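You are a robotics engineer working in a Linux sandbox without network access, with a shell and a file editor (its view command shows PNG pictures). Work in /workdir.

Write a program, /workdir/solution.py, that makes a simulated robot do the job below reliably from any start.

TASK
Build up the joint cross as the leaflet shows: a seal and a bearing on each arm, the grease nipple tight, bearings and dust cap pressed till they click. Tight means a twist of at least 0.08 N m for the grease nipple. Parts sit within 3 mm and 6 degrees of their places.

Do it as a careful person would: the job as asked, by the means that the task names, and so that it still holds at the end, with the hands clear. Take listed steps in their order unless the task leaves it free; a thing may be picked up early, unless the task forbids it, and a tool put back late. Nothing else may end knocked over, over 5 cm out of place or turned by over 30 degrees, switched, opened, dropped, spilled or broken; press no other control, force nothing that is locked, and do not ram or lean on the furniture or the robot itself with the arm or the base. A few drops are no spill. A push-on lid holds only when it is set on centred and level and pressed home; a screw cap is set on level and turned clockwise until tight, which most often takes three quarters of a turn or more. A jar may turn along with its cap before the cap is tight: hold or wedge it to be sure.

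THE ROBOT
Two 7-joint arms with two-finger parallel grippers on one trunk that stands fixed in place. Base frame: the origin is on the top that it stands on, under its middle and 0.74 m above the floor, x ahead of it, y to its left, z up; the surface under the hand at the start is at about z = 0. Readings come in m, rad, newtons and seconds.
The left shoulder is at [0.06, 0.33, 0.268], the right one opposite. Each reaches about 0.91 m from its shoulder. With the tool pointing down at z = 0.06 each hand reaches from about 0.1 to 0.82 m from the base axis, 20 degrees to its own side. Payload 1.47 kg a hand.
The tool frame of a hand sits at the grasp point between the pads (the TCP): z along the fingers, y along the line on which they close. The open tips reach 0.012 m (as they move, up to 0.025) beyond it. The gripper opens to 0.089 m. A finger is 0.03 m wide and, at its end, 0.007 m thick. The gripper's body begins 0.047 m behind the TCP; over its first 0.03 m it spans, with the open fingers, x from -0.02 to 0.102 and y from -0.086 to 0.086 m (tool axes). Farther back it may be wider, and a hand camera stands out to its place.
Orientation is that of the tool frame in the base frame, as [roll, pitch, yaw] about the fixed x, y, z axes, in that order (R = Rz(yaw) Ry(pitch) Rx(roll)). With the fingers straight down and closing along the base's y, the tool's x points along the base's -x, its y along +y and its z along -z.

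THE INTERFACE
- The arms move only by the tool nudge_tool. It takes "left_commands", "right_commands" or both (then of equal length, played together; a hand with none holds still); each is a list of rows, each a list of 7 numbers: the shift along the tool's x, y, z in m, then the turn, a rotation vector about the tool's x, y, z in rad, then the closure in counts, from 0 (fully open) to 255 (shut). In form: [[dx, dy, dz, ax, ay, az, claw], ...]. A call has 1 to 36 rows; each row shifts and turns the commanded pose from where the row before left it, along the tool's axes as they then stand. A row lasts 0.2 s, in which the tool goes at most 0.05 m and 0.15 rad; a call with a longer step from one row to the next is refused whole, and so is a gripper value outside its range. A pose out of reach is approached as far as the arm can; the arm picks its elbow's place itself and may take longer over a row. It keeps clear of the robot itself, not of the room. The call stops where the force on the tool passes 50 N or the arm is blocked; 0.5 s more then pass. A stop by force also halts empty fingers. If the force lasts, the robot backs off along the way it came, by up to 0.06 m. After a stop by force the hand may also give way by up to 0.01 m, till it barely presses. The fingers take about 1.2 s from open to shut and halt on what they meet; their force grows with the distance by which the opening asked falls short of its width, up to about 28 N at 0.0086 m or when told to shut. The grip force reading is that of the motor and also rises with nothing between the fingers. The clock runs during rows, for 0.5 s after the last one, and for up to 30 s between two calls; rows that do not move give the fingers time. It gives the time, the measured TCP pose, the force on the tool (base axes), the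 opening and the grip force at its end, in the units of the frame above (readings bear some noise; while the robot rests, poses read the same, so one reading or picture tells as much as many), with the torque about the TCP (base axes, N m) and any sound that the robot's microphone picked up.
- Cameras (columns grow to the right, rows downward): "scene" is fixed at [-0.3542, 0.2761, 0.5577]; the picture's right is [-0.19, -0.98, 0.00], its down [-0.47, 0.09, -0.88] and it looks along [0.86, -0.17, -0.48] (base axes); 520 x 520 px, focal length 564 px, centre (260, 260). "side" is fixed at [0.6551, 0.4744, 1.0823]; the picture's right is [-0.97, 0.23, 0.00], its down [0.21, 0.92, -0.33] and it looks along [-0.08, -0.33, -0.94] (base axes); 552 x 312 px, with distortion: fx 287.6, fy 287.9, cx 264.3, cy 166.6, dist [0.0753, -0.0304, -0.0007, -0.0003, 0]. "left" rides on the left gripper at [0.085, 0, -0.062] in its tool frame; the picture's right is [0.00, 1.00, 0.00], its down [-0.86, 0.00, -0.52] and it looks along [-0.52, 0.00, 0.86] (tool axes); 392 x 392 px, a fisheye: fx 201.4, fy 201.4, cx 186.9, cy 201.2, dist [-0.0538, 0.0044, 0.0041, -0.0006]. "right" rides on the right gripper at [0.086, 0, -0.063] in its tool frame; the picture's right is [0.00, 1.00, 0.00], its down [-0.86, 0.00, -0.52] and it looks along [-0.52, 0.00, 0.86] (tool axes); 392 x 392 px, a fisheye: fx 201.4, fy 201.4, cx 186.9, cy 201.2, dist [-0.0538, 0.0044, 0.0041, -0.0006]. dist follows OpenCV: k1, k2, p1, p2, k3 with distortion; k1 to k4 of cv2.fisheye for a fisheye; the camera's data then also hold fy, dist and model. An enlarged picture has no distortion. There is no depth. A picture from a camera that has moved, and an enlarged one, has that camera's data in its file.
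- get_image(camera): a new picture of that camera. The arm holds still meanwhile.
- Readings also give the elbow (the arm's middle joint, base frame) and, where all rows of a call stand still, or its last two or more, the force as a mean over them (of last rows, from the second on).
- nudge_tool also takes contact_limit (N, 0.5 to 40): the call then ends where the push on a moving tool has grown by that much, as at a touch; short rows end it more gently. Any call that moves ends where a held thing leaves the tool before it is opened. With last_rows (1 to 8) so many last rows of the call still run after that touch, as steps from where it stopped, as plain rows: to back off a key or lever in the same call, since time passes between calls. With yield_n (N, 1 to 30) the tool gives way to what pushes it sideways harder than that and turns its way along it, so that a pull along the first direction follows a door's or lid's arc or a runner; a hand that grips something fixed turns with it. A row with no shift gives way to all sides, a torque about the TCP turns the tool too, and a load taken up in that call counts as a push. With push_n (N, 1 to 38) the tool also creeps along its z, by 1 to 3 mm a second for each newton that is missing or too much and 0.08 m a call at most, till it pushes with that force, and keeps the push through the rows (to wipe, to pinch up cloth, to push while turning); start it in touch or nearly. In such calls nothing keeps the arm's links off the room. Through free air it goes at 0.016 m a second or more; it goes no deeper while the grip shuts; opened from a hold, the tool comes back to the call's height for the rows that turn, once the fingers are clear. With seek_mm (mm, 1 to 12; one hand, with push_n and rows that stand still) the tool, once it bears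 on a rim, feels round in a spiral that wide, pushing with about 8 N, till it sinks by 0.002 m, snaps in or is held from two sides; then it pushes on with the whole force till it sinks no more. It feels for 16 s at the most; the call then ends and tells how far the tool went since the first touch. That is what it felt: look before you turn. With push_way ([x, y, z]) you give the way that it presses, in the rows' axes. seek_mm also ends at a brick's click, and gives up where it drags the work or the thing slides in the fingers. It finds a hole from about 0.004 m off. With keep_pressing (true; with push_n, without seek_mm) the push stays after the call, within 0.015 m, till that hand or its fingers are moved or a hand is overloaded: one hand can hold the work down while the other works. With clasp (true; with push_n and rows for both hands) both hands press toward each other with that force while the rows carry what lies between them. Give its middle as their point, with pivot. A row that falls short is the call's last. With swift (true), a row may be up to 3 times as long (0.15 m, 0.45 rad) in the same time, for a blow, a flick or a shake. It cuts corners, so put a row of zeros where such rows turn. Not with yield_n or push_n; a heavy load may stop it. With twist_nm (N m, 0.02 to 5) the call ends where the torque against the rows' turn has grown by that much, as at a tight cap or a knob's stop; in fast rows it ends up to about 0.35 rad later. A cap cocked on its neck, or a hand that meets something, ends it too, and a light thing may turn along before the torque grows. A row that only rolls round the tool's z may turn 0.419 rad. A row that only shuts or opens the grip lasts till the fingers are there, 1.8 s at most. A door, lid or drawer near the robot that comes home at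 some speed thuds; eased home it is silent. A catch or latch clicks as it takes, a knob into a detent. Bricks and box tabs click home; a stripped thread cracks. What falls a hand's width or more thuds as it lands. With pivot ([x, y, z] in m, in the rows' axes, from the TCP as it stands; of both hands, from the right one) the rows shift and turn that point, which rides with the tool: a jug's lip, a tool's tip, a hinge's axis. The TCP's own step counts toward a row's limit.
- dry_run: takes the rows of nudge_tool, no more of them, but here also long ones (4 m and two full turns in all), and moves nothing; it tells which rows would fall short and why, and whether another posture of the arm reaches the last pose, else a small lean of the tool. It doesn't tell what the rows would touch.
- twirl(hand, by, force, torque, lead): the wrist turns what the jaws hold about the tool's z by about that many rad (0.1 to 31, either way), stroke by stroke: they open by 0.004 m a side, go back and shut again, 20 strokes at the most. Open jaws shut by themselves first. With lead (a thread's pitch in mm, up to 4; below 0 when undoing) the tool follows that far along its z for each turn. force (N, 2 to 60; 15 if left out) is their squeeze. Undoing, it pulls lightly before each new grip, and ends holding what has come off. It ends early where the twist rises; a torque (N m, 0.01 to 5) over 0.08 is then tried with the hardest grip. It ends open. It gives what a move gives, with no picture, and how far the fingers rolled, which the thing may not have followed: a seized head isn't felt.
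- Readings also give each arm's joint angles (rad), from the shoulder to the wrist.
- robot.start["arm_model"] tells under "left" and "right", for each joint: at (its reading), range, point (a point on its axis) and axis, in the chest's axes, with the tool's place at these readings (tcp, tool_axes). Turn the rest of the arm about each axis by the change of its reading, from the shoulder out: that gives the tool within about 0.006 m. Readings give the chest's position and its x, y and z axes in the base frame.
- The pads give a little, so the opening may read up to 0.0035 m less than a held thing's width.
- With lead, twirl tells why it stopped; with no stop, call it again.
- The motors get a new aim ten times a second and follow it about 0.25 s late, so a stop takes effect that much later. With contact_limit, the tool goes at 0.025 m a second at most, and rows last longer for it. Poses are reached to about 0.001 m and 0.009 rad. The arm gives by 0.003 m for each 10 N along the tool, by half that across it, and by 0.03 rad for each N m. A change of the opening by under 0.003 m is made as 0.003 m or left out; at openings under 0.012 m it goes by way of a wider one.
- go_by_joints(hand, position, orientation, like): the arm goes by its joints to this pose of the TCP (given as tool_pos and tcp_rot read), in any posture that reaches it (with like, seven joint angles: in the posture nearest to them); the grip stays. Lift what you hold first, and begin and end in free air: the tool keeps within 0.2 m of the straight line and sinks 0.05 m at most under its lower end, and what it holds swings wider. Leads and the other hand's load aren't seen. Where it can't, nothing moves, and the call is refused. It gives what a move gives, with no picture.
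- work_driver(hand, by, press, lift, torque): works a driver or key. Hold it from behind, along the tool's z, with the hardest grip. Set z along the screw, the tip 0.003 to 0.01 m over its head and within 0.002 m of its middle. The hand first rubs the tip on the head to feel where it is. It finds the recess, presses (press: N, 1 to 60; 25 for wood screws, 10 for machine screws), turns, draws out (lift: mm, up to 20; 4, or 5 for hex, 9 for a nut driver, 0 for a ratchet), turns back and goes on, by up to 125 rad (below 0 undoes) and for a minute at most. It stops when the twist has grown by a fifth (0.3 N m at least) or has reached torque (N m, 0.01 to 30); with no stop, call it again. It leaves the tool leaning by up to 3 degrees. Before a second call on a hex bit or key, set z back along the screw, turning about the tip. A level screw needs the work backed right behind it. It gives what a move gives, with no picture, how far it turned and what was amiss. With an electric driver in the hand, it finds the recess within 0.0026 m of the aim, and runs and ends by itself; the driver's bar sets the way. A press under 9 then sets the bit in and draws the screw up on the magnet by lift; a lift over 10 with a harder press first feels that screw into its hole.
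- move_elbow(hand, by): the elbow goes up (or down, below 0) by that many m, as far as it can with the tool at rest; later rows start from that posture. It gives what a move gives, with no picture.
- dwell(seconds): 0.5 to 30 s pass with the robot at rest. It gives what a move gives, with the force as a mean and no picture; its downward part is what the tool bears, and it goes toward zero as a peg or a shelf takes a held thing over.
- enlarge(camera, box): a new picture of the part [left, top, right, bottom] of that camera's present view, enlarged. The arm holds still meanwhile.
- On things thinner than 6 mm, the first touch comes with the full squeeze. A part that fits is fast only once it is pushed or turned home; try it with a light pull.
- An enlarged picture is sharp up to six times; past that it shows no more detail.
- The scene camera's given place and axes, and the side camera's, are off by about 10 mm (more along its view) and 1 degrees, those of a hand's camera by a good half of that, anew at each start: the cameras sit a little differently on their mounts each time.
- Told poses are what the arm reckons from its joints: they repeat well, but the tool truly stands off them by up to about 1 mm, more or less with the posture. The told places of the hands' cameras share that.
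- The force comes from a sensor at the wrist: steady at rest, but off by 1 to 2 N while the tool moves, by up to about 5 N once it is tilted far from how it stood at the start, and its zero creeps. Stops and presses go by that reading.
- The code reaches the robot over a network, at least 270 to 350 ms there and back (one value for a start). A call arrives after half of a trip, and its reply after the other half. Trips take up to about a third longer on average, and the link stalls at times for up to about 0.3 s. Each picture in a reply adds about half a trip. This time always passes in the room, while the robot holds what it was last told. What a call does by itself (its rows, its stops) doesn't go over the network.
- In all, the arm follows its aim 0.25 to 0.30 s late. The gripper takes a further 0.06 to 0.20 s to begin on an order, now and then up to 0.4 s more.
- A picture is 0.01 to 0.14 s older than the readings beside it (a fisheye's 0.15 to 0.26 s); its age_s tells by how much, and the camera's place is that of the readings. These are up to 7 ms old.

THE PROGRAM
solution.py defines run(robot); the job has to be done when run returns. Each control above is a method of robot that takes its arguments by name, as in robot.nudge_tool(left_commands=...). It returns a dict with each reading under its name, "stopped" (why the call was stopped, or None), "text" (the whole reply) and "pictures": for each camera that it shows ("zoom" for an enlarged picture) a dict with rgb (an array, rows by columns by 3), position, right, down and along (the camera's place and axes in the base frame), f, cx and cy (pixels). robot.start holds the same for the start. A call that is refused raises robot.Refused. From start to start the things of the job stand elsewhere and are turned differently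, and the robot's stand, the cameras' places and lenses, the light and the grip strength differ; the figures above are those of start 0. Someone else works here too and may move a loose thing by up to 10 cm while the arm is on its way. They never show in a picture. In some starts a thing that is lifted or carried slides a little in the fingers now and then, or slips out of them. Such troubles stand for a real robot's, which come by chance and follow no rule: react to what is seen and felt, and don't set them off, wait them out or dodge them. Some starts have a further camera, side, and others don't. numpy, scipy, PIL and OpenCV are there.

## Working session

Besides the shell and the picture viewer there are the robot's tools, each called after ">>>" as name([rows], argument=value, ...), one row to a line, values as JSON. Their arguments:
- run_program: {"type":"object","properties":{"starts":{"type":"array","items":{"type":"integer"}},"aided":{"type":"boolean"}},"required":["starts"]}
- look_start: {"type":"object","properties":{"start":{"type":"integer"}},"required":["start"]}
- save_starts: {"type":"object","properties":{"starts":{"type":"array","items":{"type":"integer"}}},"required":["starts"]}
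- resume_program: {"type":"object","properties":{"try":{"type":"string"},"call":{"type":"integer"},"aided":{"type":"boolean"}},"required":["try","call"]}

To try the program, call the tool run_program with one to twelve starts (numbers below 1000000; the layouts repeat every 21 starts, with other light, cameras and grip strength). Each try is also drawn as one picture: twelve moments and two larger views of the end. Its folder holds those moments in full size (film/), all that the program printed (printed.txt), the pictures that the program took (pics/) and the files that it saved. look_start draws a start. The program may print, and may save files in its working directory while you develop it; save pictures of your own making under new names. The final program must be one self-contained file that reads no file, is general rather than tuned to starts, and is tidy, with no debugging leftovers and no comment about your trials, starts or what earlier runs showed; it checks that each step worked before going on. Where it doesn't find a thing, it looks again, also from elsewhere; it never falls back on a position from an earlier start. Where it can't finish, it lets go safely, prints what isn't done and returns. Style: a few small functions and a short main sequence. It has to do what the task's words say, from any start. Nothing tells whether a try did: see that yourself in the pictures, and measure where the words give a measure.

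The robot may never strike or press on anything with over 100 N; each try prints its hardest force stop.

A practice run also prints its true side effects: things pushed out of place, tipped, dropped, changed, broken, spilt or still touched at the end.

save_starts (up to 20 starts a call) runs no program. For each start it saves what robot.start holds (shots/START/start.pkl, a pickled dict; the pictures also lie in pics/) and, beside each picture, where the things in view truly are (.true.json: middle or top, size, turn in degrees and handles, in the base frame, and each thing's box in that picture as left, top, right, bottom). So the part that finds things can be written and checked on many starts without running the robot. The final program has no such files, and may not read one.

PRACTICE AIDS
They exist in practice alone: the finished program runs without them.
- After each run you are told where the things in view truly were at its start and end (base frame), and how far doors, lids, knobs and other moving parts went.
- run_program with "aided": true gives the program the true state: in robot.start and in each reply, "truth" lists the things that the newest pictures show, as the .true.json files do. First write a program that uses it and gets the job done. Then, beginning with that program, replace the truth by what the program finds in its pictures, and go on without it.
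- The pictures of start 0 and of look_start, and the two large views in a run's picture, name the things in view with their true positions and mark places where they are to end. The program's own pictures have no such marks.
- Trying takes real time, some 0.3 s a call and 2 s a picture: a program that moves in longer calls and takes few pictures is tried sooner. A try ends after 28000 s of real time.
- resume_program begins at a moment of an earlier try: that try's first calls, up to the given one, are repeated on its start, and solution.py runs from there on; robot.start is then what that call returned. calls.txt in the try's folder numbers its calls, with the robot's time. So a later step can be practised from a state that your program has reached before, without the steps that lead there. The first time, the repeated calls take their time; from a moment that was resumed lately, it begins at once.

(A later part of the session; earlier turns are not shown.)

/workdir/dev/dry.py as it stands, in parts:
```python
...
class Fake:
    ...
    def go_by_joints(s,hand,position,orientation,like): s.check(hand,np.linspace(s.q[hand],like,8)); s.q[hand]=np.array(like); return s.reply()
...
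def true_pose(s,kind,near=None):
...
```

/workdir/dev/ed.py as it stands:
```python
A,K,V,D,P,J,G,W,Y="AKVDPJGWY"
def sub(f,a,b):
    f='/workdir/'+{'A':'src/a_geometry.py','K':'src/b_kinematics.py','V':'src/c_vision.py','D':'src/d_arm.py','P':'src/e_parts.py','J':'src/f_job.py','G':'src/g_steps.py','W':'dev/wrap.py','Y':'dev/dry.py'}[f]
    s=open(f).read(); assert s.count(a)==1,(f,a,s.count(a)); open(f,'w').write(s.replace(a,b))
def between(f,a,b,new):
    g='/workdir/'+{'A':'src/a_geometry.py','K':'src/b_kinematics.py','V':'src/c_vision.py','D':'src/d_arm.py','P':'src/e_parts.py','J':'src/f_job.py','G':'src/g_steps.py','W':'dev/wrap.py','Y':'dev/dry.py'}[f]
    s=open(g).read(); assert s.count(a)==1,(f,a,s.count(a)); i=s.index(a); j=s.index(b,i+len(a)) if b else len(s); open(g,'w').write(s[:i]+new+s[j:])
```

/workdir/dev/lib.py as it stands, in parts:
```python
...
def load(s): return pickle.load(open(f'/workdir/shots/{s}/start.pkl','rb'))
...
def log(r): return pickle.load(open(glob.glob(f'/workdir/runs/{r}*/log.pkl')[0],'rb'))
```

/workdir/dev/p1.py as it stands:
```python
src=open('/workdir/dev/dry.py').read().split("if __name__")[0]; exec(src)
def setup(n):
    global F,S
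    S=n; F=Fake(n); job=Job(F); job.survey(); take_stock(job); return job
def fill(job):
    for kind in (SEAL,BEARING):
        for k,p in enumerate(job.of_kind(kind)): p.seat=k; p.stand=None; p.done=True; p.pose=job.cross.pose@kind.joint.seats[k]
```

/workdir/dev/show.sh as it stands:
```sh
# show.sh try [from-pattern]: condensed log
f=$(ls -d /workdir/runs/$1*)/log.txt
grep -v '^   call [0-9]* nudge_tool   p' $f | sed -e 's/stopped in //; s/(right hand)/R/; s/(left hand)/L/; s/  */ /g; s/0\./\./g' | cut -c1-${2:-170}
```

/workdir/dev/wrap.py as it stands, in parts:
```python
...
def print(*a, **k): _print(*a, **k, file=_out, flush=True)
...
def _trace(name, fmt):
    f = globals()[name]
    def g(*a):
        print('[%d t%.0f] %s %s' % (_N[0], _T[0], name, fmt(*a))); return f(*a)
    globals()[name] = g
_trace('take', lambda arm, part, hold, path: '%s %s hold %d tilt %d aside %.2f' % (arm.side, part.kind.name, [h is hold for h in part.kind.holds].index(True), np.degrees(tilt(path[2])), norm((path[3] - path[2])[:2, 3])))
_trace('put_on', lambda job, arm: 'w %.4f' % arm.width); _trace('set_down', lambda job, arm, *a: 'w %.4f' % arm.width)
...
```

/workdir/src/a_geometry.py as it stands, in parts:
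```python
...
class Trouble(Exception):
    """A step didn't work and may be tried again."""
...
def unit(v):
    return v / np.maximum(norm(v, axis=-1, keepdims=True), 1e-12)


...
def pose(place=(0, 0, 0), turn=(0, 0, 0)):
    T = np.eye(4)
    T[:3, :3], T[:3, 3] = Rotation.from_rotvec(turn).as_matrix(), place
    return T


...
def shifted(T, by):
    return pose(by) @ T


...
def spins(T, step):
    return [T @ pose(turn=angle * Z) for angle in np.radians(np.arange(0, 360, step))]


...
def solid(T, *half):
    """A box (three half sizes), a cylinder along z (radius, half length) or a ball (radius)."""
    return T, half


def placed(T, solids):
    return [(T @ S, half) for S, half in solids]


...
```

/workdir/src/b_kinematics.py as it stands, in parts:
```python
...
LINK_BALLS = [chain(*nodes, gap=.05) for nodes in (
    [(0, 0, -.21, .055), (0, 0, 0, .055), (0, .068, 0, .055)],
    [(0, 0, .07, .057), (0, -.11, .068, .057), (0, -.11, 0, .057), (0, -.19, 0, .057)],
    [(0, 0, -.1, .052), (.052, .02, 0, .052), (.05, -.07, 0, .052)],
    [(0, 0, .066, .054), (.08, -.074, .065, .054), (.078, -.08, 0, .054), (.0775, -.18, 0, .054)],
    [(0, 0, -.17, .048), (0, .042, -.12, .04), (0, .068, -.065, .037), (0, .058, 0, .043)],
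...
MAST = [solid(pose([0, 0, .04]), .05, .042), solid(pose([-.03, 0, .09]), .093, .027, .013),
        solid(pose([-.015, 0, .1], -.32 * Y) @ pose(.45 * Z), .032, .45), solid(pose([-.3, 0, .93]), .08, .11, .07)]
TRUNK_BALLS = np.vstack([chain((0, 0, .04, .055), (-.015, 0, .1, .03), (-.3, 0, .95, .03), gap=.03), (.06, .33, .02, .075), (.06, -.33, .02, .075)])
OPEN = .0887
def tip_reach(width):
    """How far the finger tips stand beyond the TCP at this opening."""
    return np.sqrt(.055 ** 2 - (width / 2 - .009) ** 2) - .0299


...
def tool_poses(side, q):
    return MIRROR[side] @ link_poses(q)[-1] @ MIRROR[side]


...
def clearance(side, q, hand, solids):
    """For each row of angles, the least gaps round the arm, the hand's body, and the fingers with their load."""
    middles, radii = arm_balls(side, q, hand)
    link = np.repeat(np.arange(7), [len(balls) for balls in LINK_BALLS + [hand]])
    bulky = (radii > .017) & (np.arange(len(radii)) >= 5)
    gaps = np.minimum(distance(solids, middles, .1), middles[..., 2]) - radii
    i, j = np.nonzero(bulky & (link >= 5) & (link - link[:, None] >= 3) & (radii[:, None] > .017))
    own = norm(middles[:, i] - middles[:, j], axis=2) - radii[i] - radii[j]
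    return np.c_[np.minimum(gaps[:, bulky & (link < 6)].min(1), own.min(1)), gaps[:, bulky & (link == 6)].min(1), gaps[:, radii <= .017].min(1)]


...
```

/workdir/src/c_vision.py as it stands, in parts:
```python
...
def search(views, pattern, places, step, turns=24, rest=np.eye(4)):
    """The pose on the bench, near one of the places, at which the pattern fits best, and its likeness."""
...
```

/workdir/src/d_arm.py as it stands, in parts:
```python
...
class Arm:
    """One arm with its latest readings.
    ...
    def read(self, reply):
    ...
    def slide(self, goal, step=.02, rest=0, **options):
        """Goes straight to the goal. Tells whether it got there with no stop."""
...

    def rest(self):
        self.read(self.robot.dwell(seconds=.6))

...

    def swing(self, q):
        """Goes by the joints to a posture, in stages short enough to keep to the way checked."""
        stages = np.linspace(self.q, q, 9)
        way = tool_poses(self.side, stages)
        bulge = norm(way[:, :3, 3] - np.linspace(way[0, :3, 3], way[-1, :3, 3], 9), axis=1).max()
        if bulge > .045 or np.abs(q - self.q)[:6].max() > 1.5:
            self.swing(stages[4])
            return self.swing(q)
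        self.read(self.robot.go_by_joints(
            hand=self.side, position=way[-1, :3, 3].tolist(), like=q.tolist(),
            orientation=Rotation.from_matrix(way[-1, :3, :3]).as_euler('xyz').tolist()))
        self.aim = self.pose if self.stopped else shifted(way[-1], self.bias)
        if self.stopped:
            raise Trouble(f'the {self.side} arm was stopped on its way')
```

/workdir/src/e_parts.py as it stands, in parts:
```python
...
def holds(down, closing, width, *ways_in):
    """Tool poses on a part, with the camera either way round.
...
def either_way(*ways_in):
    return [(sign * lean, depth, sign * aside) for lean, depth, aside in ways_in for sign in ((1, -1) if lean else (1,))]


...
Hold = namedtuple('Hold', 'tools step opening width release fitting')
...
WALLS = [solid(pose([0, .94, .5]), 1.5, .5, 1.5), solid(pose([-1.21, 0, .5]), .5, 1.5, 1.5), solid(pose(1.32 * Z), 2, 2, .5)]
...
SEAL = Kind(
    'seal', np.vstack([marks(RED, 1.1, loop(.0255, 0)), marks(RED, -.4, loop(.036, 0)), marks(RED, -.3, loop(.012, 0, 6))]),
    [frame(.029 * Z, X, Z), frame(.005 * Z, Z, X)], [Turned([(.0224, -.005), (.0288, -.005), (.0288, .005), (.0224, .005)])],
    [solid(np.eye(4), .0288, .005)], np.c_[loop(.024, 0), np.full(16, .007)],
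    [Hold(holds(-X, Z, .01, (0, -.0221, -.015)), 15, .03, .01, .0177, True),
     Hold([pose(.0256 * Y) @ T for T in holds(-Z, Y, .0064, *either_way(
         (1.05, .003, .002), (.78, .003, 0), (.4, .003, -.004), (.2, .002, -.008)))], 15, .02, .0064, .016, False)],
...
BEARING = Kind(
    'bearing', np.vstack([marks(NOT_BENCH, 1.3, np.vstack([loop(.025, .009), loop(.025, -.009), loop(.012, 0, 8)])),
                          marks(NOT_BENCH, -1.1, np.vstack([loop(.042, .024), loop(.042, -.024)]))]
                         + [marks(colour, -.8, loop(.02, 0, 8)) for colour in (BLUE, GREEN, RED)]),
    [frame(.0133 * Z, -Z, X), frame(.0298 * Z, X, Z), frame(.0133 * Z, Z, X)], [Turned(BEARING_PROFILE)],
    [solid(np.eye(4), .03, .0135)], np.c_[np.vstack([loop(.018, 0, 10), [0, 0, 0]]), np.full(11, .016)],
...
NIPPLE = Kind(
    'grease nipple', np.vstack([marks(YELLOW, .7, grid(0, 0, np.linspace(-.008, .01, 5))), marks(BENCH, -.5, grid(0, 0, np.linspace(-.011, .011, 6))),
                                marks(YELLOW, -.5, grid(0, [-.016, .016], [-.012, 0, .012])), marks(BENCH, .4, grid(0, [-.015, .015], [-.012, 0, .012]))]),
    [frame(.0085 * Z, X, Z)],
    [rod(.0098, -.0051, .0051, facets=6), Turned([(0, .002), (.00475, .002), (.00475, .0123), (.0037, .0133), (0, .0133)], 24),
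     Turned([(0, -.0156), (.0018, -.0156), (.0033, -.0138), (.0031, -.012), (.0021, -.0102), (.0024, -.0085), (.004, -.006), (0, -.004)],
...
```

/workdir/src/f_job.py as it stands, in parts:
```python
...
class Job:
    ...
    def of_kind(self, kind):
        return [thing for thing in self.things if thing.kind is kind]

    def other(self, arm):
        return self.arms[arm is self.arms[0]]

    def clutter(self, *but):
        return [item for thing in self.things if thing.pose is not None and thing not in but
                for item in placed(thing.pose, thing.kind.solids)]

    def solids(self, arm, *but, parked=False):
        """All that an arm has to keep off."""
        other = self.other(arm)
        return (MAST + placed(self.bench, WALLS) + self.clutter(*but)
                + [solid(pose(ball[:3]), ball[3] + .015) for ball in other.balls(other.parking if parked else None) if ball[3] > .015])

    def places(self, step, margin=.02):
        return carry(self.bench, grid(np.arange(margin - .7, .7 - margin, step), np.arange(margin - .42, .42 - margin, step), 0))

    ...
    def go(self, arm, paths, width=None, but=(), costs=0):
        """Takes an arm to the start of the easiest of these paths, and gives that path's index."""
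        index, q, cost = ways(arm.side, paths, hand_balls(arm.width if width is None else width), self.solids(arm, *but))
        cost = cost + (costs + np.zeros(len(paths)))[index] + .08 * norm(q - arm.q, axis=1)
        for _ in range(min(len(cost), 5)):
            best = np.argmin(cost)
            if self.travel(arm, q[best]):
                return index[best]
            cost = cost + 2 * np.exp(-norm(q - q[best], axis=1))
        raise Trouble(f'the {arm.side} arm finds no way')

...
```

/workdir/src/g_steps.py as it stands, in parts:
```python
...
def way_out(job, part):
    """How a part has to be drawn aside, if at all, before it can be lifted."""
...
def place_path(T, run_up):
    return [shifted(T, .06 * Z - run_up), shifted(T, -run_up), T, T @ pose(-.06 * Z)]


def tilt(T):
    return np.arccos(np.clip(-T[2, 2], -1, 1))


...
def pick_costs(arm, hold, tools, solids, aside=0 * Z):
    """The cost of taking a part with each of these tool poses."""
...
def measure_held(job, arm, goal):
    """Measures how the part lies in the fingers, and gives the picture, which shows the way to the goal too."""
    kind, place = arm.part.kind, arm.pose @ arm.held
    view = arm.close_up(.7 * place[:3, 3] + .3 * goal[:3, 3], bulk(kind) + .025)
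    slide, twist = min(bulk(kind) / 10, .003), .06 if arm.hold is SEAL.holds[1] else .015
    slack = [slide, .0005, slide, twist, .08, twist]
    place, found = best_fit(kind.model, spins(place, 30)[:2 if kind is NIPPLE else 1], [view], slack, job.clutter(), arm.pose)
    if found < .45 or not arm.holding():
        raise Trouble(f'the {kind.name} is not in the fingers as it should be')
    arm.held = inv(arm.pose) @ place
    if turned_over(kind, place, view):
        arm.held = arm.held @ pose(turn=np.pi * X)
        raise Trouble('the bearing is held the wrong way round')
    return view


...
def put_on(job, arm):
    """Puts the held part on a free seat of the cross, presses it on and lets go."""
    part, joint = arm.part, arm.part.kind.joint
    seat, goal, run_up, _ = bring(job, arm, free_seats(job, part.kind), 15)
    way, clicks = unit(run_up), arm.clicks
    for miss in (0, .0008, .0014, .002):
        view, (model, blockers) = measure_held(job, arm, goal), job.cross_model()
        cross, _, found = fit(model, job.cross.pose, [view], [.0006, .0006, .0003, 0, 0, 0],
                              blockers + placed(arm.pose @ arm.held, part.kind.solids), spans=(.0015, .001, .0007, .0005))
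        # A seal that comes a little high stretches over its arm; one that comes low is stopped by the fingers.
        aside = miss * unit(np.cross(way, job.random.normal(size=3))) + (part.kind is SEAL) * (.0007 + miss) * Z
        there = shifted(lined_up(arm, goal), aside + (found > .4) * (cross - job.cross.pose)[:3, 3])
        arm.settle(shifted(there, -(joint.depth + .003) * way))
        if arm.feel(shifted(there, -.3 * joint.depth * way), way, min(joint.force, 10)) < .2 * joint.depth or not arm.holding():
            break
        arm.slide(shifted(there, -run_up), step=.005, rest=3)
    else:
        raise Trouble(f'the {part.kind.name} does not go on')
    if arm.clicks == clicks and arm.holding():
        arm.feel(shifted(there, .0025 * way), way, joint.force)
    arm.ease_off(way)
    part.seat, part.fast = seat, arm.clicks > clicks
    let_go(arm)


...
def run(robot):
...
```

View /workdir/dev/t.png

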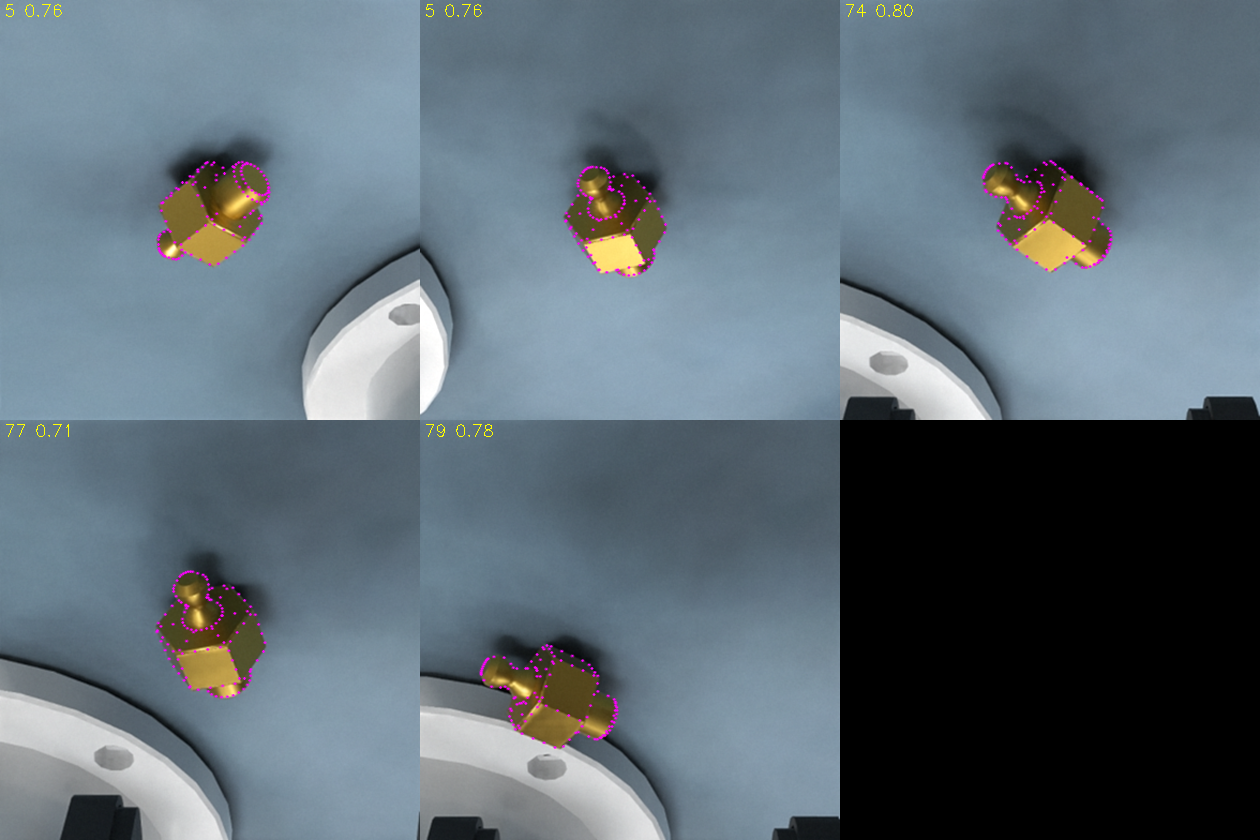

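```bash
cd /workdir; export OMP_NUM_THREADS=1; cat > dev/p4.py <<'E'
exec(open('/workdir/dev/p1.py').read())
for n in map(int,sys.argv[1:]):
    job=setup(n); N=job.of_kind(NIPPLE)[0]; N.pose=true_pose(n,NIPPLE); print(n,'nipple',N.pose[:3,3].round(3),N.pose[:3,2].round(2),'cross',job.cross.pose[:3,3].round(2))
    for arm in job.arms:
        solids=job.solids(arm,N,parked=True); aside=way_out(job,N)
        for k,hold in enumerate(NIPPLE.holds):
            c=np.array([pick_costs(arm,hold,N.pose@[T@t for T in spins(np.eye(4),hold.step)],solids,aside).min() for t in hold.tools])
            if np.isfinite(c).any(): print('  ',arm.side,k,np.isfinite(c).sum(),'of',len(c),[(int(i),round(c[i],1)) for i in np.argsort(c)[:6] if c[i]<99])
E
python3 dev/p4.py 83 20 41 62 1 22 43 64 2>&1 | cut -c1-200
```

```text
83 nipple [ 0.111 -0.232  0.008] [-0.87  0.5   0.  ] cross [ 0.2  -0.07  0.  ]
   right 3 12 of 272 [(262, np.float64(1.2)), (194, np.float64(1.6)), (131, np.float64(1.8)), (94, np.float64(1.9)), (162, np.float64(2.0)), (230, np.float64(2.2))]
   left 3 22 of 272 [(246, np.float64(0.6)), (254, np.float64(0.9)), (186, np.float64(0.9)), (178, np.float64(1.0)), (98, np.float64(1.0)), (166, np.float64(1.0))]
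20 nipple [ 0.111 -0.232  0.008] [-0.87  0.5   0.  ] cross [ 0.21 -0.08  0.  ]
   right 3 12 of 272 [(262, np.float64(1.2)), (194, np.float64(1.6)), (131, np.float64(1.8)), (94, np.float64(1.9)), (162, np.float64(2.1)), (199, np.float64(2.2))]
   left 3 22 of 272 [(246, np.float64(0.6)), (254, np.float64(0.9)), (186, np.float64(0.9)), (178, np.float64(1.0)), (98, np.float64(1.0)), (258, np.float64(1.0))]
41 nipple [ 0.111 -0.232  0.008] [-0.87  0.5   0.  ] cross [ 0.21 -0.08  0.  ]
   right 3 12 of 272 [(262, np.float64(1.2)), (194, np.float64(1.6)), (131, np.float64(1.8)), (94, np.float64(1.9)), (162, np.float64(2.1)), (199, np.float64(2.1))]
   left 3 21 of 272 [(246, np.float64(0.6)), (254, np.float64(0.9)), (186, np.float64(0.9)), (178, np.float64(1.0)), (258, np.float64(1.0)), (194, np.float64(1.1))]
62 nipple [ 0.111 -0.232  0.008] [-0.87  0.5   0.  ] cross [ 0.2  -0.09  0.  ]
   right 3 7 of 272 [(262, np.float64(1.6)), (194, np.float64(2.1)), (209, np.float64(2.4)), (131, np.float64(2.4)), (43, np.float64(2.8)), (111, np.float64(2.9))]
   left 3 18 of 272 [(246, np.float64(0.6)), (178, np.float64(1.0)), (258, np.float64(1.0)), (223, np.float64(1.1)), (211, np.float64(1.1)), (118, np.float64(1.2))]
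1 nipple [0.18  0.023 0.008] [ 0.63 -0.78  0.  ] cross [0.27 0.05 0.  ]
   right 2 2 of 102 [(13, np.float64(1.4)), (60, np.float64(1.9))]
   right 3 12 of 272 [(83, np.float64(0.6)), (75, np.float64(0.7)), (207, np.float64(0.9)), (26, np.float64(1.1)), (91, np.float64(1.2)), (22, np.float64(1.2))]
   left 2 2 of 102 [(13, np.float64(1.3)), (60, np.float64(1.6))]
   left 3 12 of 272 [(83, np.float64(0.7)), (75, np.float64(0.8)), (207, np.float64(0.9)), (91, np.float64(1.2)), (22, np.float64(1.2)), (90, np.float64(1.2))]
22 nipple [0.18  0.023 0.008] [ 0.63 -0.78  0.  ] cross [0.27 0.05 0.  ]
   right 2 1 of 102 [(60, np.float64(2.8))]
   right 3 9 of 272 [(83, np.float64(0.8)), (75, np.float64(0.8)), (91, np.float64(1.2)), (26, np.float64(1.2)), (90, np.float64(1.3)), (22, np.float64(1.3))]
   left 2 1 of 102 [(60, np.float64(1.8))]
   left 3 9 of 272 [(83, np.float64(0.8)), (75, np.float64(0.9)), (91, np.float64(1.2)), (90, np.float64(1.3)), (22, np.float64(1.3)), (26, np.float64(1.5))]
43 nipple [0.18  0.023 0.008] [ 0.63 -0.78  0.  ] cross [0.27 0.04 0.  ]
   right 3 5 of 272 [(83, np.float64(1.3)), (91, np.float64(1.6)), (90, np.float64(1.7)), (158, np.float64(2.0)), (94, np.float64(2.4))]
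   left 3 5 of 272 [(83, np.float64(1.3)), (91, np.float64(1.6)), (90, np.float64(1.7)), (158, np.float64(1.9)), (94, np.float64(2.1))]
64 nipple [0.18  0.023 0.008] [ 0.63 -0.78  0.  ] cross [0.27 0.04 0.  ]
```

```bash
cd /workdir; export OMP_NUM_THREADS=1; cp -r src src_bak6; cat > /tmp/e1.py <<'E'
exec(open('/workdir/dev/ed.py').read())
between(P,"     Hold([pose(turn=skew * X) @ T for skew in (.35","     Hold(holds(-X, Y, .0197, (1.15","""     Hold([pose(turn=sign * skew * X) @ T for sign in (1, -1) for skews, ways_in in (
         ((.25, .4, .55), [(0, .0068, -.005), (0, .0068, -.015), (0, .0068, -.025), *[(lean, .0068, aside) for lean, aside in (
             (.12, -.017), (.12, -.005), (.25, -.01), (.25, -.004), (.4, -.005), (.55, -.0025), (.7, -.001), (.85, .0005))]]),
         ((.7, .85, 1, 1.2), [(0, .0068, -.015), (.12, .0068, -.013)]))
         for skew in skews for T in holds(-X, Y, .0225, *either_way(*ways_in))], 60, .035, .0235, .035, False),
""")
E
python3 /tmp/e1.py; sed -i 's/(int(i),round(c\[i\],1))/(int(i),float(round(c[i],1)))/' dev/p4.py; python3 dev/p4.py 83 62 1 22 43 64 2>&1 | cut -c1-200
sed -i 's/for ball in other.balls(other.parking if parked else None) if ball\[3\] > .015\])/for ball in other.balls(other.parking if parked else None) if ball[3] > .015])/' src/f_job.py
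sed -e 's/^exec(open(.\/workdir\/dev\/p1.py.).read())/&\nLINK_BALLS[0][:5,3]=.044/' dev/p4.py > dev/p4b.py; python3 dev/p4b.py 83 62 | cut -c1-200
```

```text
83 nipple [ 0.111 -0.232  0.008] [-0.87  0.5   0.  ] cross [ 0.2  -0.07  0.  ]
   right 3 7 of 276 [(106, 1.9), (68, 2.0), (34, 2.6), (238, 2.7), (200, 2.7), (201, 2.7)]
   left 3 4 of 276 [(110, 1.1), (242, 1.3), (106, 1.4), (72, 1.4)]
62 nipple [ 0.111 -0.232  0.008] [-0.87  0.5   0.  ] cross [ 0.2  -0.09  0.  ]
   right 3 6 of 276 [(68, 2.5), (34, 2.6), (200, 2.9), (201, 2.9), (238, 2.9), (99, 3.2)]
   left 3 2 of 276 [(72, 1.4), (242, 1.4)]
1 nipple [0.18  0.023 0.008] [ 0.63 -0.78  0.  ] cross [0.27 0.05 0.  ]
   right 2 2 of 102 [(13, 1.4), (60, 1.9)]
   right 3 5 of 276 [(103, 1.4), (102, 1.5), (30, 1.7), (68, 2.2), (106, 3.1)]
   left 2 2 of 102 [(13, 1.3), (60, 1.6)]
   left 3 5 of 276 [(103, 1.5), (102, 1.5), (68, 2.0), (106, 2.5), (30, 2.8)]
22 nipple [0.18  0.023 0.008] [ 0.63 -0.78  0.  ] cross [0.27 0.05 0.  ]
   right 2 1 of 102 [(60, 2.8)]
   right 3 4 of 276 [(103, 1.6), (102, 1.6), (68, 2.3), (106, 3.1)]
   left 2 1 of 102 [(60, 1.8)]
   left 3 4 of 276 [(103, 1.6), (102, 1.7), (68, 2.1), (106, 2.5)]
43 nipple [0.18  0.023 0.008] [ 0.63 -0.78  0.  ] cross [0.27 0.04 0.  ]
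   right 3 1 of 276 [(106, 3.5)]
   left 3 1 of 276 [(106, 2.9)]
64 nipple [0.18  0.023 0.008] [ 0.63 -0.78  0.  ] cross [0.27 0.04 0.  ]
83 nipple [ 0.111 -0.232  0.008] [-0.87  0.5   0.  ] cross [ 0.2  -0.07  0.  ]
   right 1 1 of 18 [(17, 2.0)]
   right 3 19 of 276 [(106, 1.5), (68, 1.6), (34, 2.1), (223, 2.3), (231, 2.3), (235, 2.3)]
   left 3 34 of 276 [(106, 0.8), (238, 0.8), (72, 0.9), (110, 0.9), (204, 1.0), (205, 1.0)]
62 nipple [ 0.111 -0.232  0.008] [-0.87  0.5   0.  ] cross [ 0.2  -0.09  0.  ]
   right 1 1 of 18 [(17, 2.0)]
   right 3 18 of 276 [(68, 2.0), (34, 2.1), (223, 2.3), (231, 2.3), (235, 2.3), (215, 2.4)]
   left 3 30 of 276 [(238, 1.0), (204, 1.1), (205, 1.1), (72, 1.1), (34, 1.2), (239, 1.2)]
```

```bash
cd /workdir; sh dev/show.sh 033_start83 150 | sed -n '/#79 sight/,$p' | grep -v "^ spot" | head -30;  sh dev/show.sh 033_start106 150 | sed -n '/^\[64 /,/^\[99/p' | head -3; sh dev/show.sh 033_start85 150 | sed -n '/^\[58 /,/mount ==/p' | grep -v "^ spot"; cat src/a_geometry.py | sed -n 1,200p | grep -E "^def |^import|^from"
```

```text
 #79 sight grease nipple found .78 at [ .0865 -.2624 .0085] moved [-14. -19.3 . ] turn [. . .642] 
 #80 inspect grease nipple found .78 at [ .0874 -.2623 .0082] moved [ .9 .1 -.3] turn [-.004 -. -.005] 
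 #81 track holder found .62 at [ .2484 -.2502 . ] moved [ .1 -2.4 . ] turn [. . .036] 
 #82 track holder found .62 at [ .2484 -.2502 . ] moved [ .1 -2.4 . ] turn [. . .036] 
 #83 track holder found .67 at [ .2463 -.2495 . ] moved [-2.2 .6 . ] turn [. . .039] 
 #84 track holder found .40 at [ .2152 -.2452 . ] moved [-4.7 -2. . ] turn [ . . -.109] 
the grease nipple is nowhere to be seen
[550 t1004] recover !!!!
[552 t1011] mount ==== grease nipple
 #85 track holder found .62 at [ .2486 -.2499 . ] moved [ 2.3 -.4 . ] turn [ . . -.002] 
 #86 track holder found .62 at [ .2486 -.2499 . ] moved [ 2.3 -.4 . ] turn [ . . -.002] 
 #87 track holder found .59 at [ .2464 -.2502 . ] moved [-2.2 -.3 . ] turn [ . . -.016] 
 #88 track holder found .43 at [ .2233 -.2464 . ] moved [ .3 -3.7 . ] turn [ . . -.042] 
the grease nipple is nowhere to be seen
[619 t1128] recover !!!!
[621 t1134] mount ==== grease nipple
 #89 track holder found .69 at [ .246 -.2511 . ] moved [-.5 -1. . ] turn [ . . -.008] 
 #90 track holder found .69 at [ .246 -.2511 . ] moved [-.5 -1. . ] turn [ . . -.008] 
 #91 track holder found .64 at [ .2482 -.2502 . ] moved [2.2 .9 . ] turn [. . .017] 
 #92 track holder found .63 at [ .2484 -.2502 . ] moved [-1.3 -1.7 . ] turn [. . .057] 
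the grease nipple is nowhere to be seen
[688 t1264] recover !!!!
[690 t1270] mount ==== grease nipple
 posture off 691 [-.75 .05 -.02 1.65 . 1.48 1.38] [-.99, .049, .236, 1.648, -.014, 1.475, 1.389]
 #93 track holder found .63 at [ .2491 -.2495 . ] moved [.9 .7 . ] turn [ . . -.003] 
 #94 track holder found .63 at [ .2491 -.2495 . ] moved [.9 .7 . ] turn [ . . -.003] 
 #95 track holder found .48 at [ .2473 -.2498 . ] moved [-1.8 -.3 . ] turn [ . . -.022] 
 #96 track holder found .33 at [ .2208 -.2696 . ] moved [1. 2.2 . ] turn [. . .086] 
 REFUSED 733 go_by_joints it found no way there; nothing moved [ 1.94 -.6 -.11 2.55 -.15 2.04 .61]
the grease nipple is nowhere to be seen
[64 t126] drag grease nipple at [.1837 .0227 .0085] by [-.0554 .023 . ]
 spot grease nipple 1.07 [ .171 -.02 .008] x [. . 1.] z [-.27 .96 . ]
 spot grease nipple 1.07 [ .171 -.02 .008] x [. . 1.] z [-.33 -.94 . ]
[58 t120] recover !!!!
[60 t125] clear_away ====
 #5 sight grease nipple found .89 at [.1836 .0221 .0085] moved [ 2.2 -2.5 . ] turn [ . . -.151] 
 #6 inspect grease nipple found .66 at [.1835 .0215 .0084] moved [-.1 -.6 -.1] turn [-.004 .035 .006] 
[74 t147] drag grease nipple at [.1835 .0215 .0085] by [-.0554 .023 . ]
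 #7 inspect grease nipple found .72 at [ .1778 -.0266 .0086] moved [-5.2 9.4 .1] turn [-.002 .04 .239] 
 #8 sight grease nipple found .88 at [ .178 -.0267 .0085] moved [ .2 -. . ] turn [ . . -.008] 
[101 t207] take right grease nipple hold 2 tilt 0 aside .00
[106 t221] set_down w .0287
 #9 measure_held grease nipple found .92 at [.2514 .2437 .0393] moved [ .4 .8 -.4] turn [ .001 -.002 .002] 
[120 t249] mount ==== seal
from collections import namedtuple
from copy import copy
from functools import cache
from itertools import product
import cv2
import numpy as np
from numpy.linalg import inv, norm
from scipy.sparse.csgraph import dijkstra
from scipy.spatial.distance import cdist
from scipy.spatial.transform import Rotation
def unit(v):
def heading(angle):
def pose(place=(0, 0, 0), turn=(0, 0, 0)):
def frame(place, z, x):
def shifted(T, by):
def turn_of(T):
def carry(T, points):
def gap_between(A, B):
def spins(T, step):
def headings(T, step):
def moved(T, balls):
def chain(*nodes, gap):
def solid(T, *half):
def placed(T, solids):
def distance(solids, points, horizon=0.12):
```

```bash
cd /workdir; export OMP_NUM_THREADS=1; sh dev/show.sh 033_start72 260 | grep -B4 -A3 "call 251"; cat > /tmp/e2.py <<'E'
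exec(open('/workdir/dev/ed.py').read())
sub(K,"""solid(pose([-.3, 0, .93]), .08, .11, .07)]
""","""solid(pose([-.3, 0, .93]), .08, .11, .07),
        solid(pose([.06, .33, 0]), .064, .011), solid(pose([.06, -.33, 0]), .064, .011)]
""")
sub(K,"(.06, .33, .02, .075), (.06, -.33, .02, .075)","(.06, .33, .01, .062), (.06, -.33, .01, .062)")
sub(K,"[(0, 0, -.21, .055), (0, 0, 0, .055), (0, .068, 0, .055)]","[(0, 0, -.21, .051), (0, 0, 0, .055), (0, .068, 0, .055)]")
between(J,"        other = self.other(arm)\n        return (MAST","    def places","""        other = self.other(arm)
        balls = other.balls(other.parking if parked else None)
        balls[COLUMN:, 3] += .015
        return MAST + placed(self.bench, WALLS) + self.clutter(*but) + [solid(pose(ball[:3]), ball[3] + .002) for ball in balls if ball[3] > .03]

""")
sub(K,"OPEN = .0887\\n".replace('\\n','\n'),"COLUMN, OPEN = 5, .0887\n")
sub(K,"(np.arange(len(radii)) >= 5)","(np.arange(len(radii)) >= COLUMN)")
E
python3 /tmp/e2.py; cat > dev/hgt.py <<'E'
exec(open('/workdir/dev/p1.py').read())
_g=Fake.go_by_joints
def g(s,hand,position,orientation,like):
    arm=[a for a in s.job.arms if a.side==hand][0]
    if arm.part:
        w=tool_poses(hand,np.linspace(s.q[hand],like,9))[:,:3,3]; H.append((w[:,2].max(),norm(np.diff(w,axis=0),axis=1).sum()))
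    return _g(s,hand,position,orientation,like)
Fake.go_by_joints=g
_b=bring
def bring(*a):
    global H
    H=[]; r=_b(*a); h=np.array(H); R.append('%d/%d'%(100*h[:,0].max(),100*h[:,1].sum())); return r
for S in map(int,sys.argv[1:]):
    F=Fake(S); R=[]; H=[]; t=time.time()
    try: run(F)
    except Exception: traceback.print_exc()
    print(S,'t%d calls %d'%(time.time()-t,F.calls),' '.join(R),'|',' '.join(F.notes),flush=True)
E
python3 -c "
exec(open('/workdir/dev/lib.py').read()); print(LINK_BALLS[0])"; (python3 dev/hgt.py 0 9 4 12 > /tmp/h1 2>&1 &  python3 dev/hgt.py 3 11 20 2 > /tmp/h2 2>&1; wait); cat /tmp/h1 /tmp/h2 | cut -c1-260
```

```text
[238 t401] take left seal hold 0 tilt 30 aside .00
[245 t417] put_on w .0099
 REFUSED 246 go_by_joints it found no way there; nothing moved [ .46 .4 -.01 1.56 -.18 1. -.42]
 REFUSED 249 go_by_joints it found no way there; nothing moved [ .24 .59 .03 1.51 -1.78 -.54 -2.41]
 call 251 go_by_joints stopped L: the held thing left the {'heard': 'thud', 'stopped (left hand)': 'the held thing left the tool; the commanded pose is now the measured one'} p [.6648 .0569 .3521] F [-.7, -1.4, .9] w .0
 posture off 251 [ .08 .09 .4 1.89 -.42 .52 -.66] [.122, .188, .361, 1.754, -.452, .564, -.923]
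the left arm was stopped on its way
[251 t425] recover !!!!
[[ 0.      0.     -0.21    0.051 ]
 [ 0.      0.     -0.168   0.0518]
 [ 0.      0.     -0.126   0.0526]
 [ 0.      0.     -0.084   0.0534]
 [ 0.      0.     -0.042   0.0542]
 [ 0.      0.      0.      0.055 ]
 [ 0.      0.034   0.      0.055 ]
 [ 0.      0.068   0.      0.055 ]]
0 t23 calls 425 18/10 19/23 22/58 23/63 16/28 20/44 15/39 15/34 15/16 11/14 21/44 23/28 | Ls0/0>0 Ls0/0>0 Ls0/15>0 Ls0/30>0 Lb0/0>0 Lb0/15>0 Lb0/15>15 Lb1/40>0 Lb0/0>0 Lg2/5>5 Lg0/5>84 twirl36 Ld0/0>0
9 t20 calls 422 16/39 18/17 18/19 22/54 22/59 19/29 21/39 15/34 16/77 21/43 21/32 23/23 | Lg2/0>0 Ls0/0>0 Ls0/0>0 Ls0/15>0 Ls0/45>0 Lb0/0>0 Lb0/0>0 Lb0/30>15 Lb1/59>0 Lb0/0>0 Lg0/5>84 twirl36 Ld0/22>22
4 t16 calls 431 13/38 18/22 18/21 25/55 24/65 15/15 15/21 21/63 22/72 21/31 23/25 | Rg2/22>22 Rs0/0>0 Rs0/0>0 Rs0/15>0 Rs0/30>29 Rb0/0>0 Rb0/0>0 Rb0/0>0 Rb0/27>22 Rg0/5>84 twirl36 Rd0/22>22
12 t19 calls 406 20/42 21/34 21/73 22/61 17/34 15/26 22/79 16/49 23/50 23/30 | Rs0/15>0 Rs0/0>0 Rs0/0>15 Rs0/15>14 Rb0/0>0 Rb0/0>0 Rb0/0>30 Rb0/0>30 Rg0/5>84 twirl36 Rd0/0>0
3 t26 calls 444 17/58 23/31 28/48 21/36 22/54 16/30 15/23 15/38 51/178 21/37 23/32 | Rg2/0>0 Rs0/0>0 Rs0/14>0 Rs0/30>0 Ls0/0>0 Lb0/0>0 Lb0/0>0 Lb0/0>15 Lb0/47>52 Lg0/5>84 twirl36 Ld0/0>0
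11 t18 calls 405 11/14 18/11 18/23 24/52 24/59 15/24 15/16 15/38 21/73 22/30 23/28 | Rg1/0>0 Rs0/0>0 Rs0/0>0 Rs0/0>15 Rs0/15>30 Rb0/45>45 Rb0/0>0 Rb0/0>0 Rb0/0>14 Rg0/5>84 twirl36 Rd0/34>34
20 t18 calls 417 18/16 24/40 22/71 22/60 15/11 16/39 19/49 18/80 12/33 21/30 23/22 | Ls0/0>0 Ls0/14>0 Ls0/15 OUT>0 Ls0/0>0 Lb0/0>0 Lb0/14>0 Lb0/0>0 Lb0/0>0 Lg3/22>22 Lg0/5>84 twirl36 Ld0/22>22
2 t16 calls 402 18/51 18/14 21/36 18/39 22/72 15/12 15/22 18/59 21/71 21/30 23/25 | Rg2/0>0 Rs0/0>0 Rs0/0>0 Rs0/30>0 Rs0/45 OUT>14 Rb0/0>0 Rb0/0>0 Rb0/14>0 Rb0/30>15 Rg0/5>84 twirl36 Rd0/0>0
```

```bash
cd /workdir; export OMP_NUM_THREADS=1; cat > dev/refs.py <<'E'
exec(open('/workdir/dev/lib.py').read())
import re,glob
for f in sorted(sum([glob.glob('/workdir/runs/%s*/log.txt'%r) for r in sys.argv[1:]],[])):
    L=open(f).read().split('\n')
    cross=next(re.search(r'at \[([^\]]*)\]',m).group(1) for m in L if 'calibrate cross' in m)
    for i,l in enumerate(L):
        if 'REFUSED' in l:
            q=np.array(re.search(r'\[([^\]]*)\]',l).group(1).split(),float)
            st=next((m for m in L[i::-1] if m.startswith('[')),'')[:34]
            tk=next((m.split()[3] for m in L[i::-1] if ' take ' in m),'right')
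            T=tool_poses(tk,q)[0]
            print(f[14:-8],st,tk[0],l.split()[1],q,'tcp',T[:3,3].round(2),'tilt',int(np.degrees(np.arccos(-T[2,2]))),'cross',np.array(cross.split(),float)[:2].round(2))
E
python3 dev/refs.py 033 026 | sed -e 's/  */ /g; s/0\./\./g' | cut -c1-170
```

```text
026_start66 [187 t315] put_on w .0101 r 188 [ 1.3 .27 -.07 1.76 -.03 1.06 .87] tcp [.25 .2 .21] tilt 3 cross [.16 .08]
026_start66 [187 t315] put_on w .0101 r 189 [ 1.13 -. . 2.17 . .97 2.7 ] tcp [.25 .08 .18] tilt 0 cross [.16 .08]
026_start66 [187 t315] put_on w .0101 r 192 [ .83 .07 . 2.16 -2.5 -.61 -1.24] tcp [.25 .06 .18] tilt 30 cross [.16 .08]
026_start66 [187 t315] put_on w .0101 r 193 [ 1.02 .12 .02 2.12 .03 .22 -.31] tcp [.37 .2 .26] tilt 39 cross [.16 .08]
026_start66 [187 t315] put_on w .0101 r 194 [ .59 .01 . 2.57 -1.64 -.63 -2.3 ] tcp [.26 .05 .17] tilt 45 cross [.16 .08]
033_start106 [358 t651] put_on w .0099 l 362 [ 1.58 -.29 -.58 2.19 1.65 -.35 -2.33] tcp [ .48 -.01 .4 ] tilt 65 cross [.27 .05]
033_start72 [245 t417] put_on w .0099 l 246 [ .46 .4 -.01 1.56 -.18 1. -.42] tcp [.64 .08 .23] tilt 13 cross [.37 .04]
033_start72 [245 t417] put_on w .0099 l 249 [ .24 .59 .03 1.51 -1.78 -.54 -2.41] tcp [ .66 -.03 .26] tilt 58 cross [.37 .04]
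033_start83 [690 t1270] mount ==== grease nipp l 733 [ 1.94 -.6 -.11 2.55 -.15 2.04 .61] tcp [.07 .23 .26] tilt 48 cross [ .21 -.08]
033_start85 [547 t1043] put_on w .0600 l 548 [ 1.08 .17 .03 1.69 -.79 1.29 -1.33] tcp [ .44 -.09 .34] tilt 43 cross [.27 .04]
```

```bash
cd /workdir; export OMP_NUM_THREADS=1; cat > /tmp/e3.py <<'E'
exec(open('/workdir/dev/ed.py').read())
between(D,"    def swing(self, q):",None,'''    def swing(self, q):
        """Goes by the joints to a posture, in stages short enough to keep to the way checked, and gently with a load."""
        stages = np.linspace(self.q, q, 9)
        way, turn = tool_poses(self.side, stages), np.abs(q - self.q)[:6].max()
        places, goal = way[:, :3, 3], shifted(way[-1], self.bias)
        bulge, length = norm(places - np.linspace(places[0], places[-1], 9), axis=1).max(), norm(np.diff(places, axis=0), axis=1).sum()
        if bulge > .045 or turn > 1.5 or self.part and length > .07:
            self.swing(stages[4])
            return self.swing(q)
        try:
            self.read(self.robot.go_by_joints(
                hand=self.side, position=places[-1].tolist(), like=q.tolist(),
                orientation=Rotation.from_matrix(goal[:3, :3]).as_euler('xyz').tolist()))
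            self.aim = self.pose if self.stopped else goal
        except self.robot.Refused:
            if length > .07 or turn > .4 or not self.slide(goal, rest=2):
                raise
        if self.stopped:
            raise Trouble(f'the {self.side} arm was stopped on its way')
''')
sub(G,"""    return [shifted(T, .06 * Z - run_up), shifted(T, -run_up), T, T @ pose(-.06 * Z)]""",
"""    above = (.06 + .035 * unit(run_up)[2]) * Z
    return [shifted(T, above - run_up), shifted(T, -run_up), T, T @ pose(-.06 * Z)]""")
sub(P,"""    [Hold(holds(-X, Z, .01, (0, -.0221, -.015)), 15, .03, .01, .0177, True),
""","""    [Hold(holds(-X, Z, .01, (0, .003, .0222), (0, .003, -.0522)), 15, .03, .01, .0177, True),
     Hold(holds(-X, Z, .01, (0, -.0221, -.015)), 15, .03, .01, .0177, True),
""")
sub(G,".06 if arm.hold is SEAL.holds[1] else .015",".06 if arm.hold is SEAL.holds[-1] else .015")
sub(G,"""        # A seal that comes a little high stretches over its arm; one that comes low is stopped by the fingers.
        aside = miss * unit(np.cross(way, job.random.normal(size=3))) + (part.kind is SEAL) * (.0007 + miss) * Z
""","""        # A seal can stretch over its arm on the side away from the fingers, but not where they hold it.
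        aside = miss * unit(np.cross(way, job.random.normal(size=3))) + (part.kind is SEAL) * (.0007 + miss) * arm.toward_pads()
""")
sub(D,"    def rest(self):",'''    def toward_pads(self):
        """The way from the held part's middle to the nearest point of the pads."""
        middle = self.held[:3, 3]
        return self.pose[:3, :3] @ unit(np.clip(middle, [-.015, -1, -1], [.015, 1, tip_reach(self.width)]) - middle)

    def rest(self):''')
sub(J,"+ .08 * norm(q - arm.q, axis=1)","+ .08 * norm(q - arm.q, axis=1) + .15 * bool(arm.part) * norm((q - arm.q)[:, :6], axis=1)")
sub(W,"_trace('take',","""_feel = Arm.feel
def feel(s, goal, way, force):
    r = _feel(s, goal, way, force)
    if r > .0008 and s.part and s.part.kind is not BEARING and goal[2, 3] > .06: print('   feel short %.1f felt' % (1000 * r), (s.force - s.idle).round(1), 'torque', s.torque)
    return r
Arm.feel = feel
_trace('take',""")
sub(W,"np.degrees(tilt(path[2])), norm((path[3] - path[2])[:2, 3])))","np.degrees(tilt(path[2])), norm((path[3] - path[2])[:2, 3])) + ' x %.3f' % (inv(path[2]) @ part.pose)[0, 3])")
E
python3 /tmp/e3.py; grep -n "def unit" -A3 src/a_geometry.py; (python3 dev/hgt.py 0 9 4 12 1 > /tmp/h1 2>&1 &  python3 dev/hgt.py 3 11 20 2 > /tmp/h2 2>&1; wait); cat /tmp/h1 /tmp/h2 | cut -c1-260
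```

```text
27:def unit(v):
28-    return v / np.maximum(norm(v, axis=-1, keepdims=True), 1e-12)
29-
30-
0 t23 calls 486 18/10 19/23 20/59 23/63 16/28 15/21 20/55 13/34 15/16 10/14 17/32 19/27 | Ls1/0>0 Ls1/0>0 Ls0/0>0 Ls1/30>0 Lb0/0>0 Lb0/15>15 Lb0/15>0 Lb1/40>0 Lb0/0>0 Lg2/5>5 Lg0/5>84 twirl36 Ld0/0>0
9 t22 calls 490 15/39 18/17 18/19 22/54 22/59 19/29 15/18 19/54 14/77 21/43 17/31 20/22 | Lg2/0>0 Ls1/0>0 Ls1/0>0 Ls1/15>0 Ls1/45>0 Lb0/0>0 Lb0/0>15 Lb0/30>0 Lb1/59>0 Lb0/0>0 Lg0/5>84 twirl36 Ld0/22>22
4 t18 calls 496 14/37 18/22 18/21 22/51 24/65 15/15 15/21 21/63 22/72 21/30 20/23 | Rg2/22>22 Rs1/0>0 Rs1/0>0 Rs0/0>0 Rs1/30>29 Rb0/0>0 Rb0/0>0 Rb0/0>0 Rb0/27>22 Rg0/5>84 twirl36 Rd0/22>22
12 t19 calls 472 20/26 21/48 21/73 22/62 17/34 15/26 15/37 18/81 20/30 19/28 | Rs1/15>0 Rs1/0>0 Rs1/0>15 Rs1/15>15 Rb0/0>0 Rb0/0>0 Rb0/0>30 Rb0/0>29 Rg0/5>84 twirl36 Rd0/0>0
1 t30 calls 668 10/30 35/92 18/14 35/96 18/18 34/63 39/83 15/29 32/77 28/64 33/71 38/142 20/25 | Rg3/31>31 Ls2/29>29 Ls1/0>0 Ls2/29>29 Ls1/0>14 Ls0/0>0 Ls0/45>14 Rb0/30>0 Lb0/15>0 Lb0/27>27 Rb0/30>29 Lg4/65>24 twirl14 Ld0/22>22
3 t35 calls 531 24/59 23/31 17/19 29/62 22/54 16/30 15/23 15/38 51/178 18/56 20/31 | Rg2/0>0 Rs1/0>0 Rs0/0>0 Rs1/30>0 Ls1/0>0 Lb0/0>0 Lb0/0>0 Lb0/0>15 Lb0/47>52 Lg0/5>84 twirl36 Ld0/0>0
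11 t20 calls 465 9/14 18/11 18/23 20/47 24/59 15/24 15/16 15/38 21/73 18/35 20/29 | Rg1/0>0 Rs1/0>0 Rs1/0>0 Rs0/0>0 Rs1/15>30 Rb0/45>45 Rb0/0>0 Rb0/0>0 Rb0/0>14 Rg0/5>84 twirl36 Rd0/34>34
20 t18 calls 484 18/16 18/20 19/65 20/71 15/11 16/39 19/49 18/80 10/34 19/27 20/21 | Ls1/0>0 Ls1/14>0 Ls0/29>0 Ls1/0>0 Lb0/0>0 Lb0/14>0 Lb0/0>0 Lb0/0>0 Lg3/22>22 Lg0/5>84 twirl36 Ld0/22>22
2 t17 calls 468 17/51 18/14 21/36 18/39 22/72 15/12 15/22 18/59 21/71 18/30 19/24 | Rg2/0>0 Rs1/0>0 Rs1/0>0 Rs1/30>0 Rs1/45 OUT>15 Rb0/0>0 Rb0/0>0 Rb0/14>0 Rb0/30>15 Rg0/5>84 twirl36 Rd0/0>0
```

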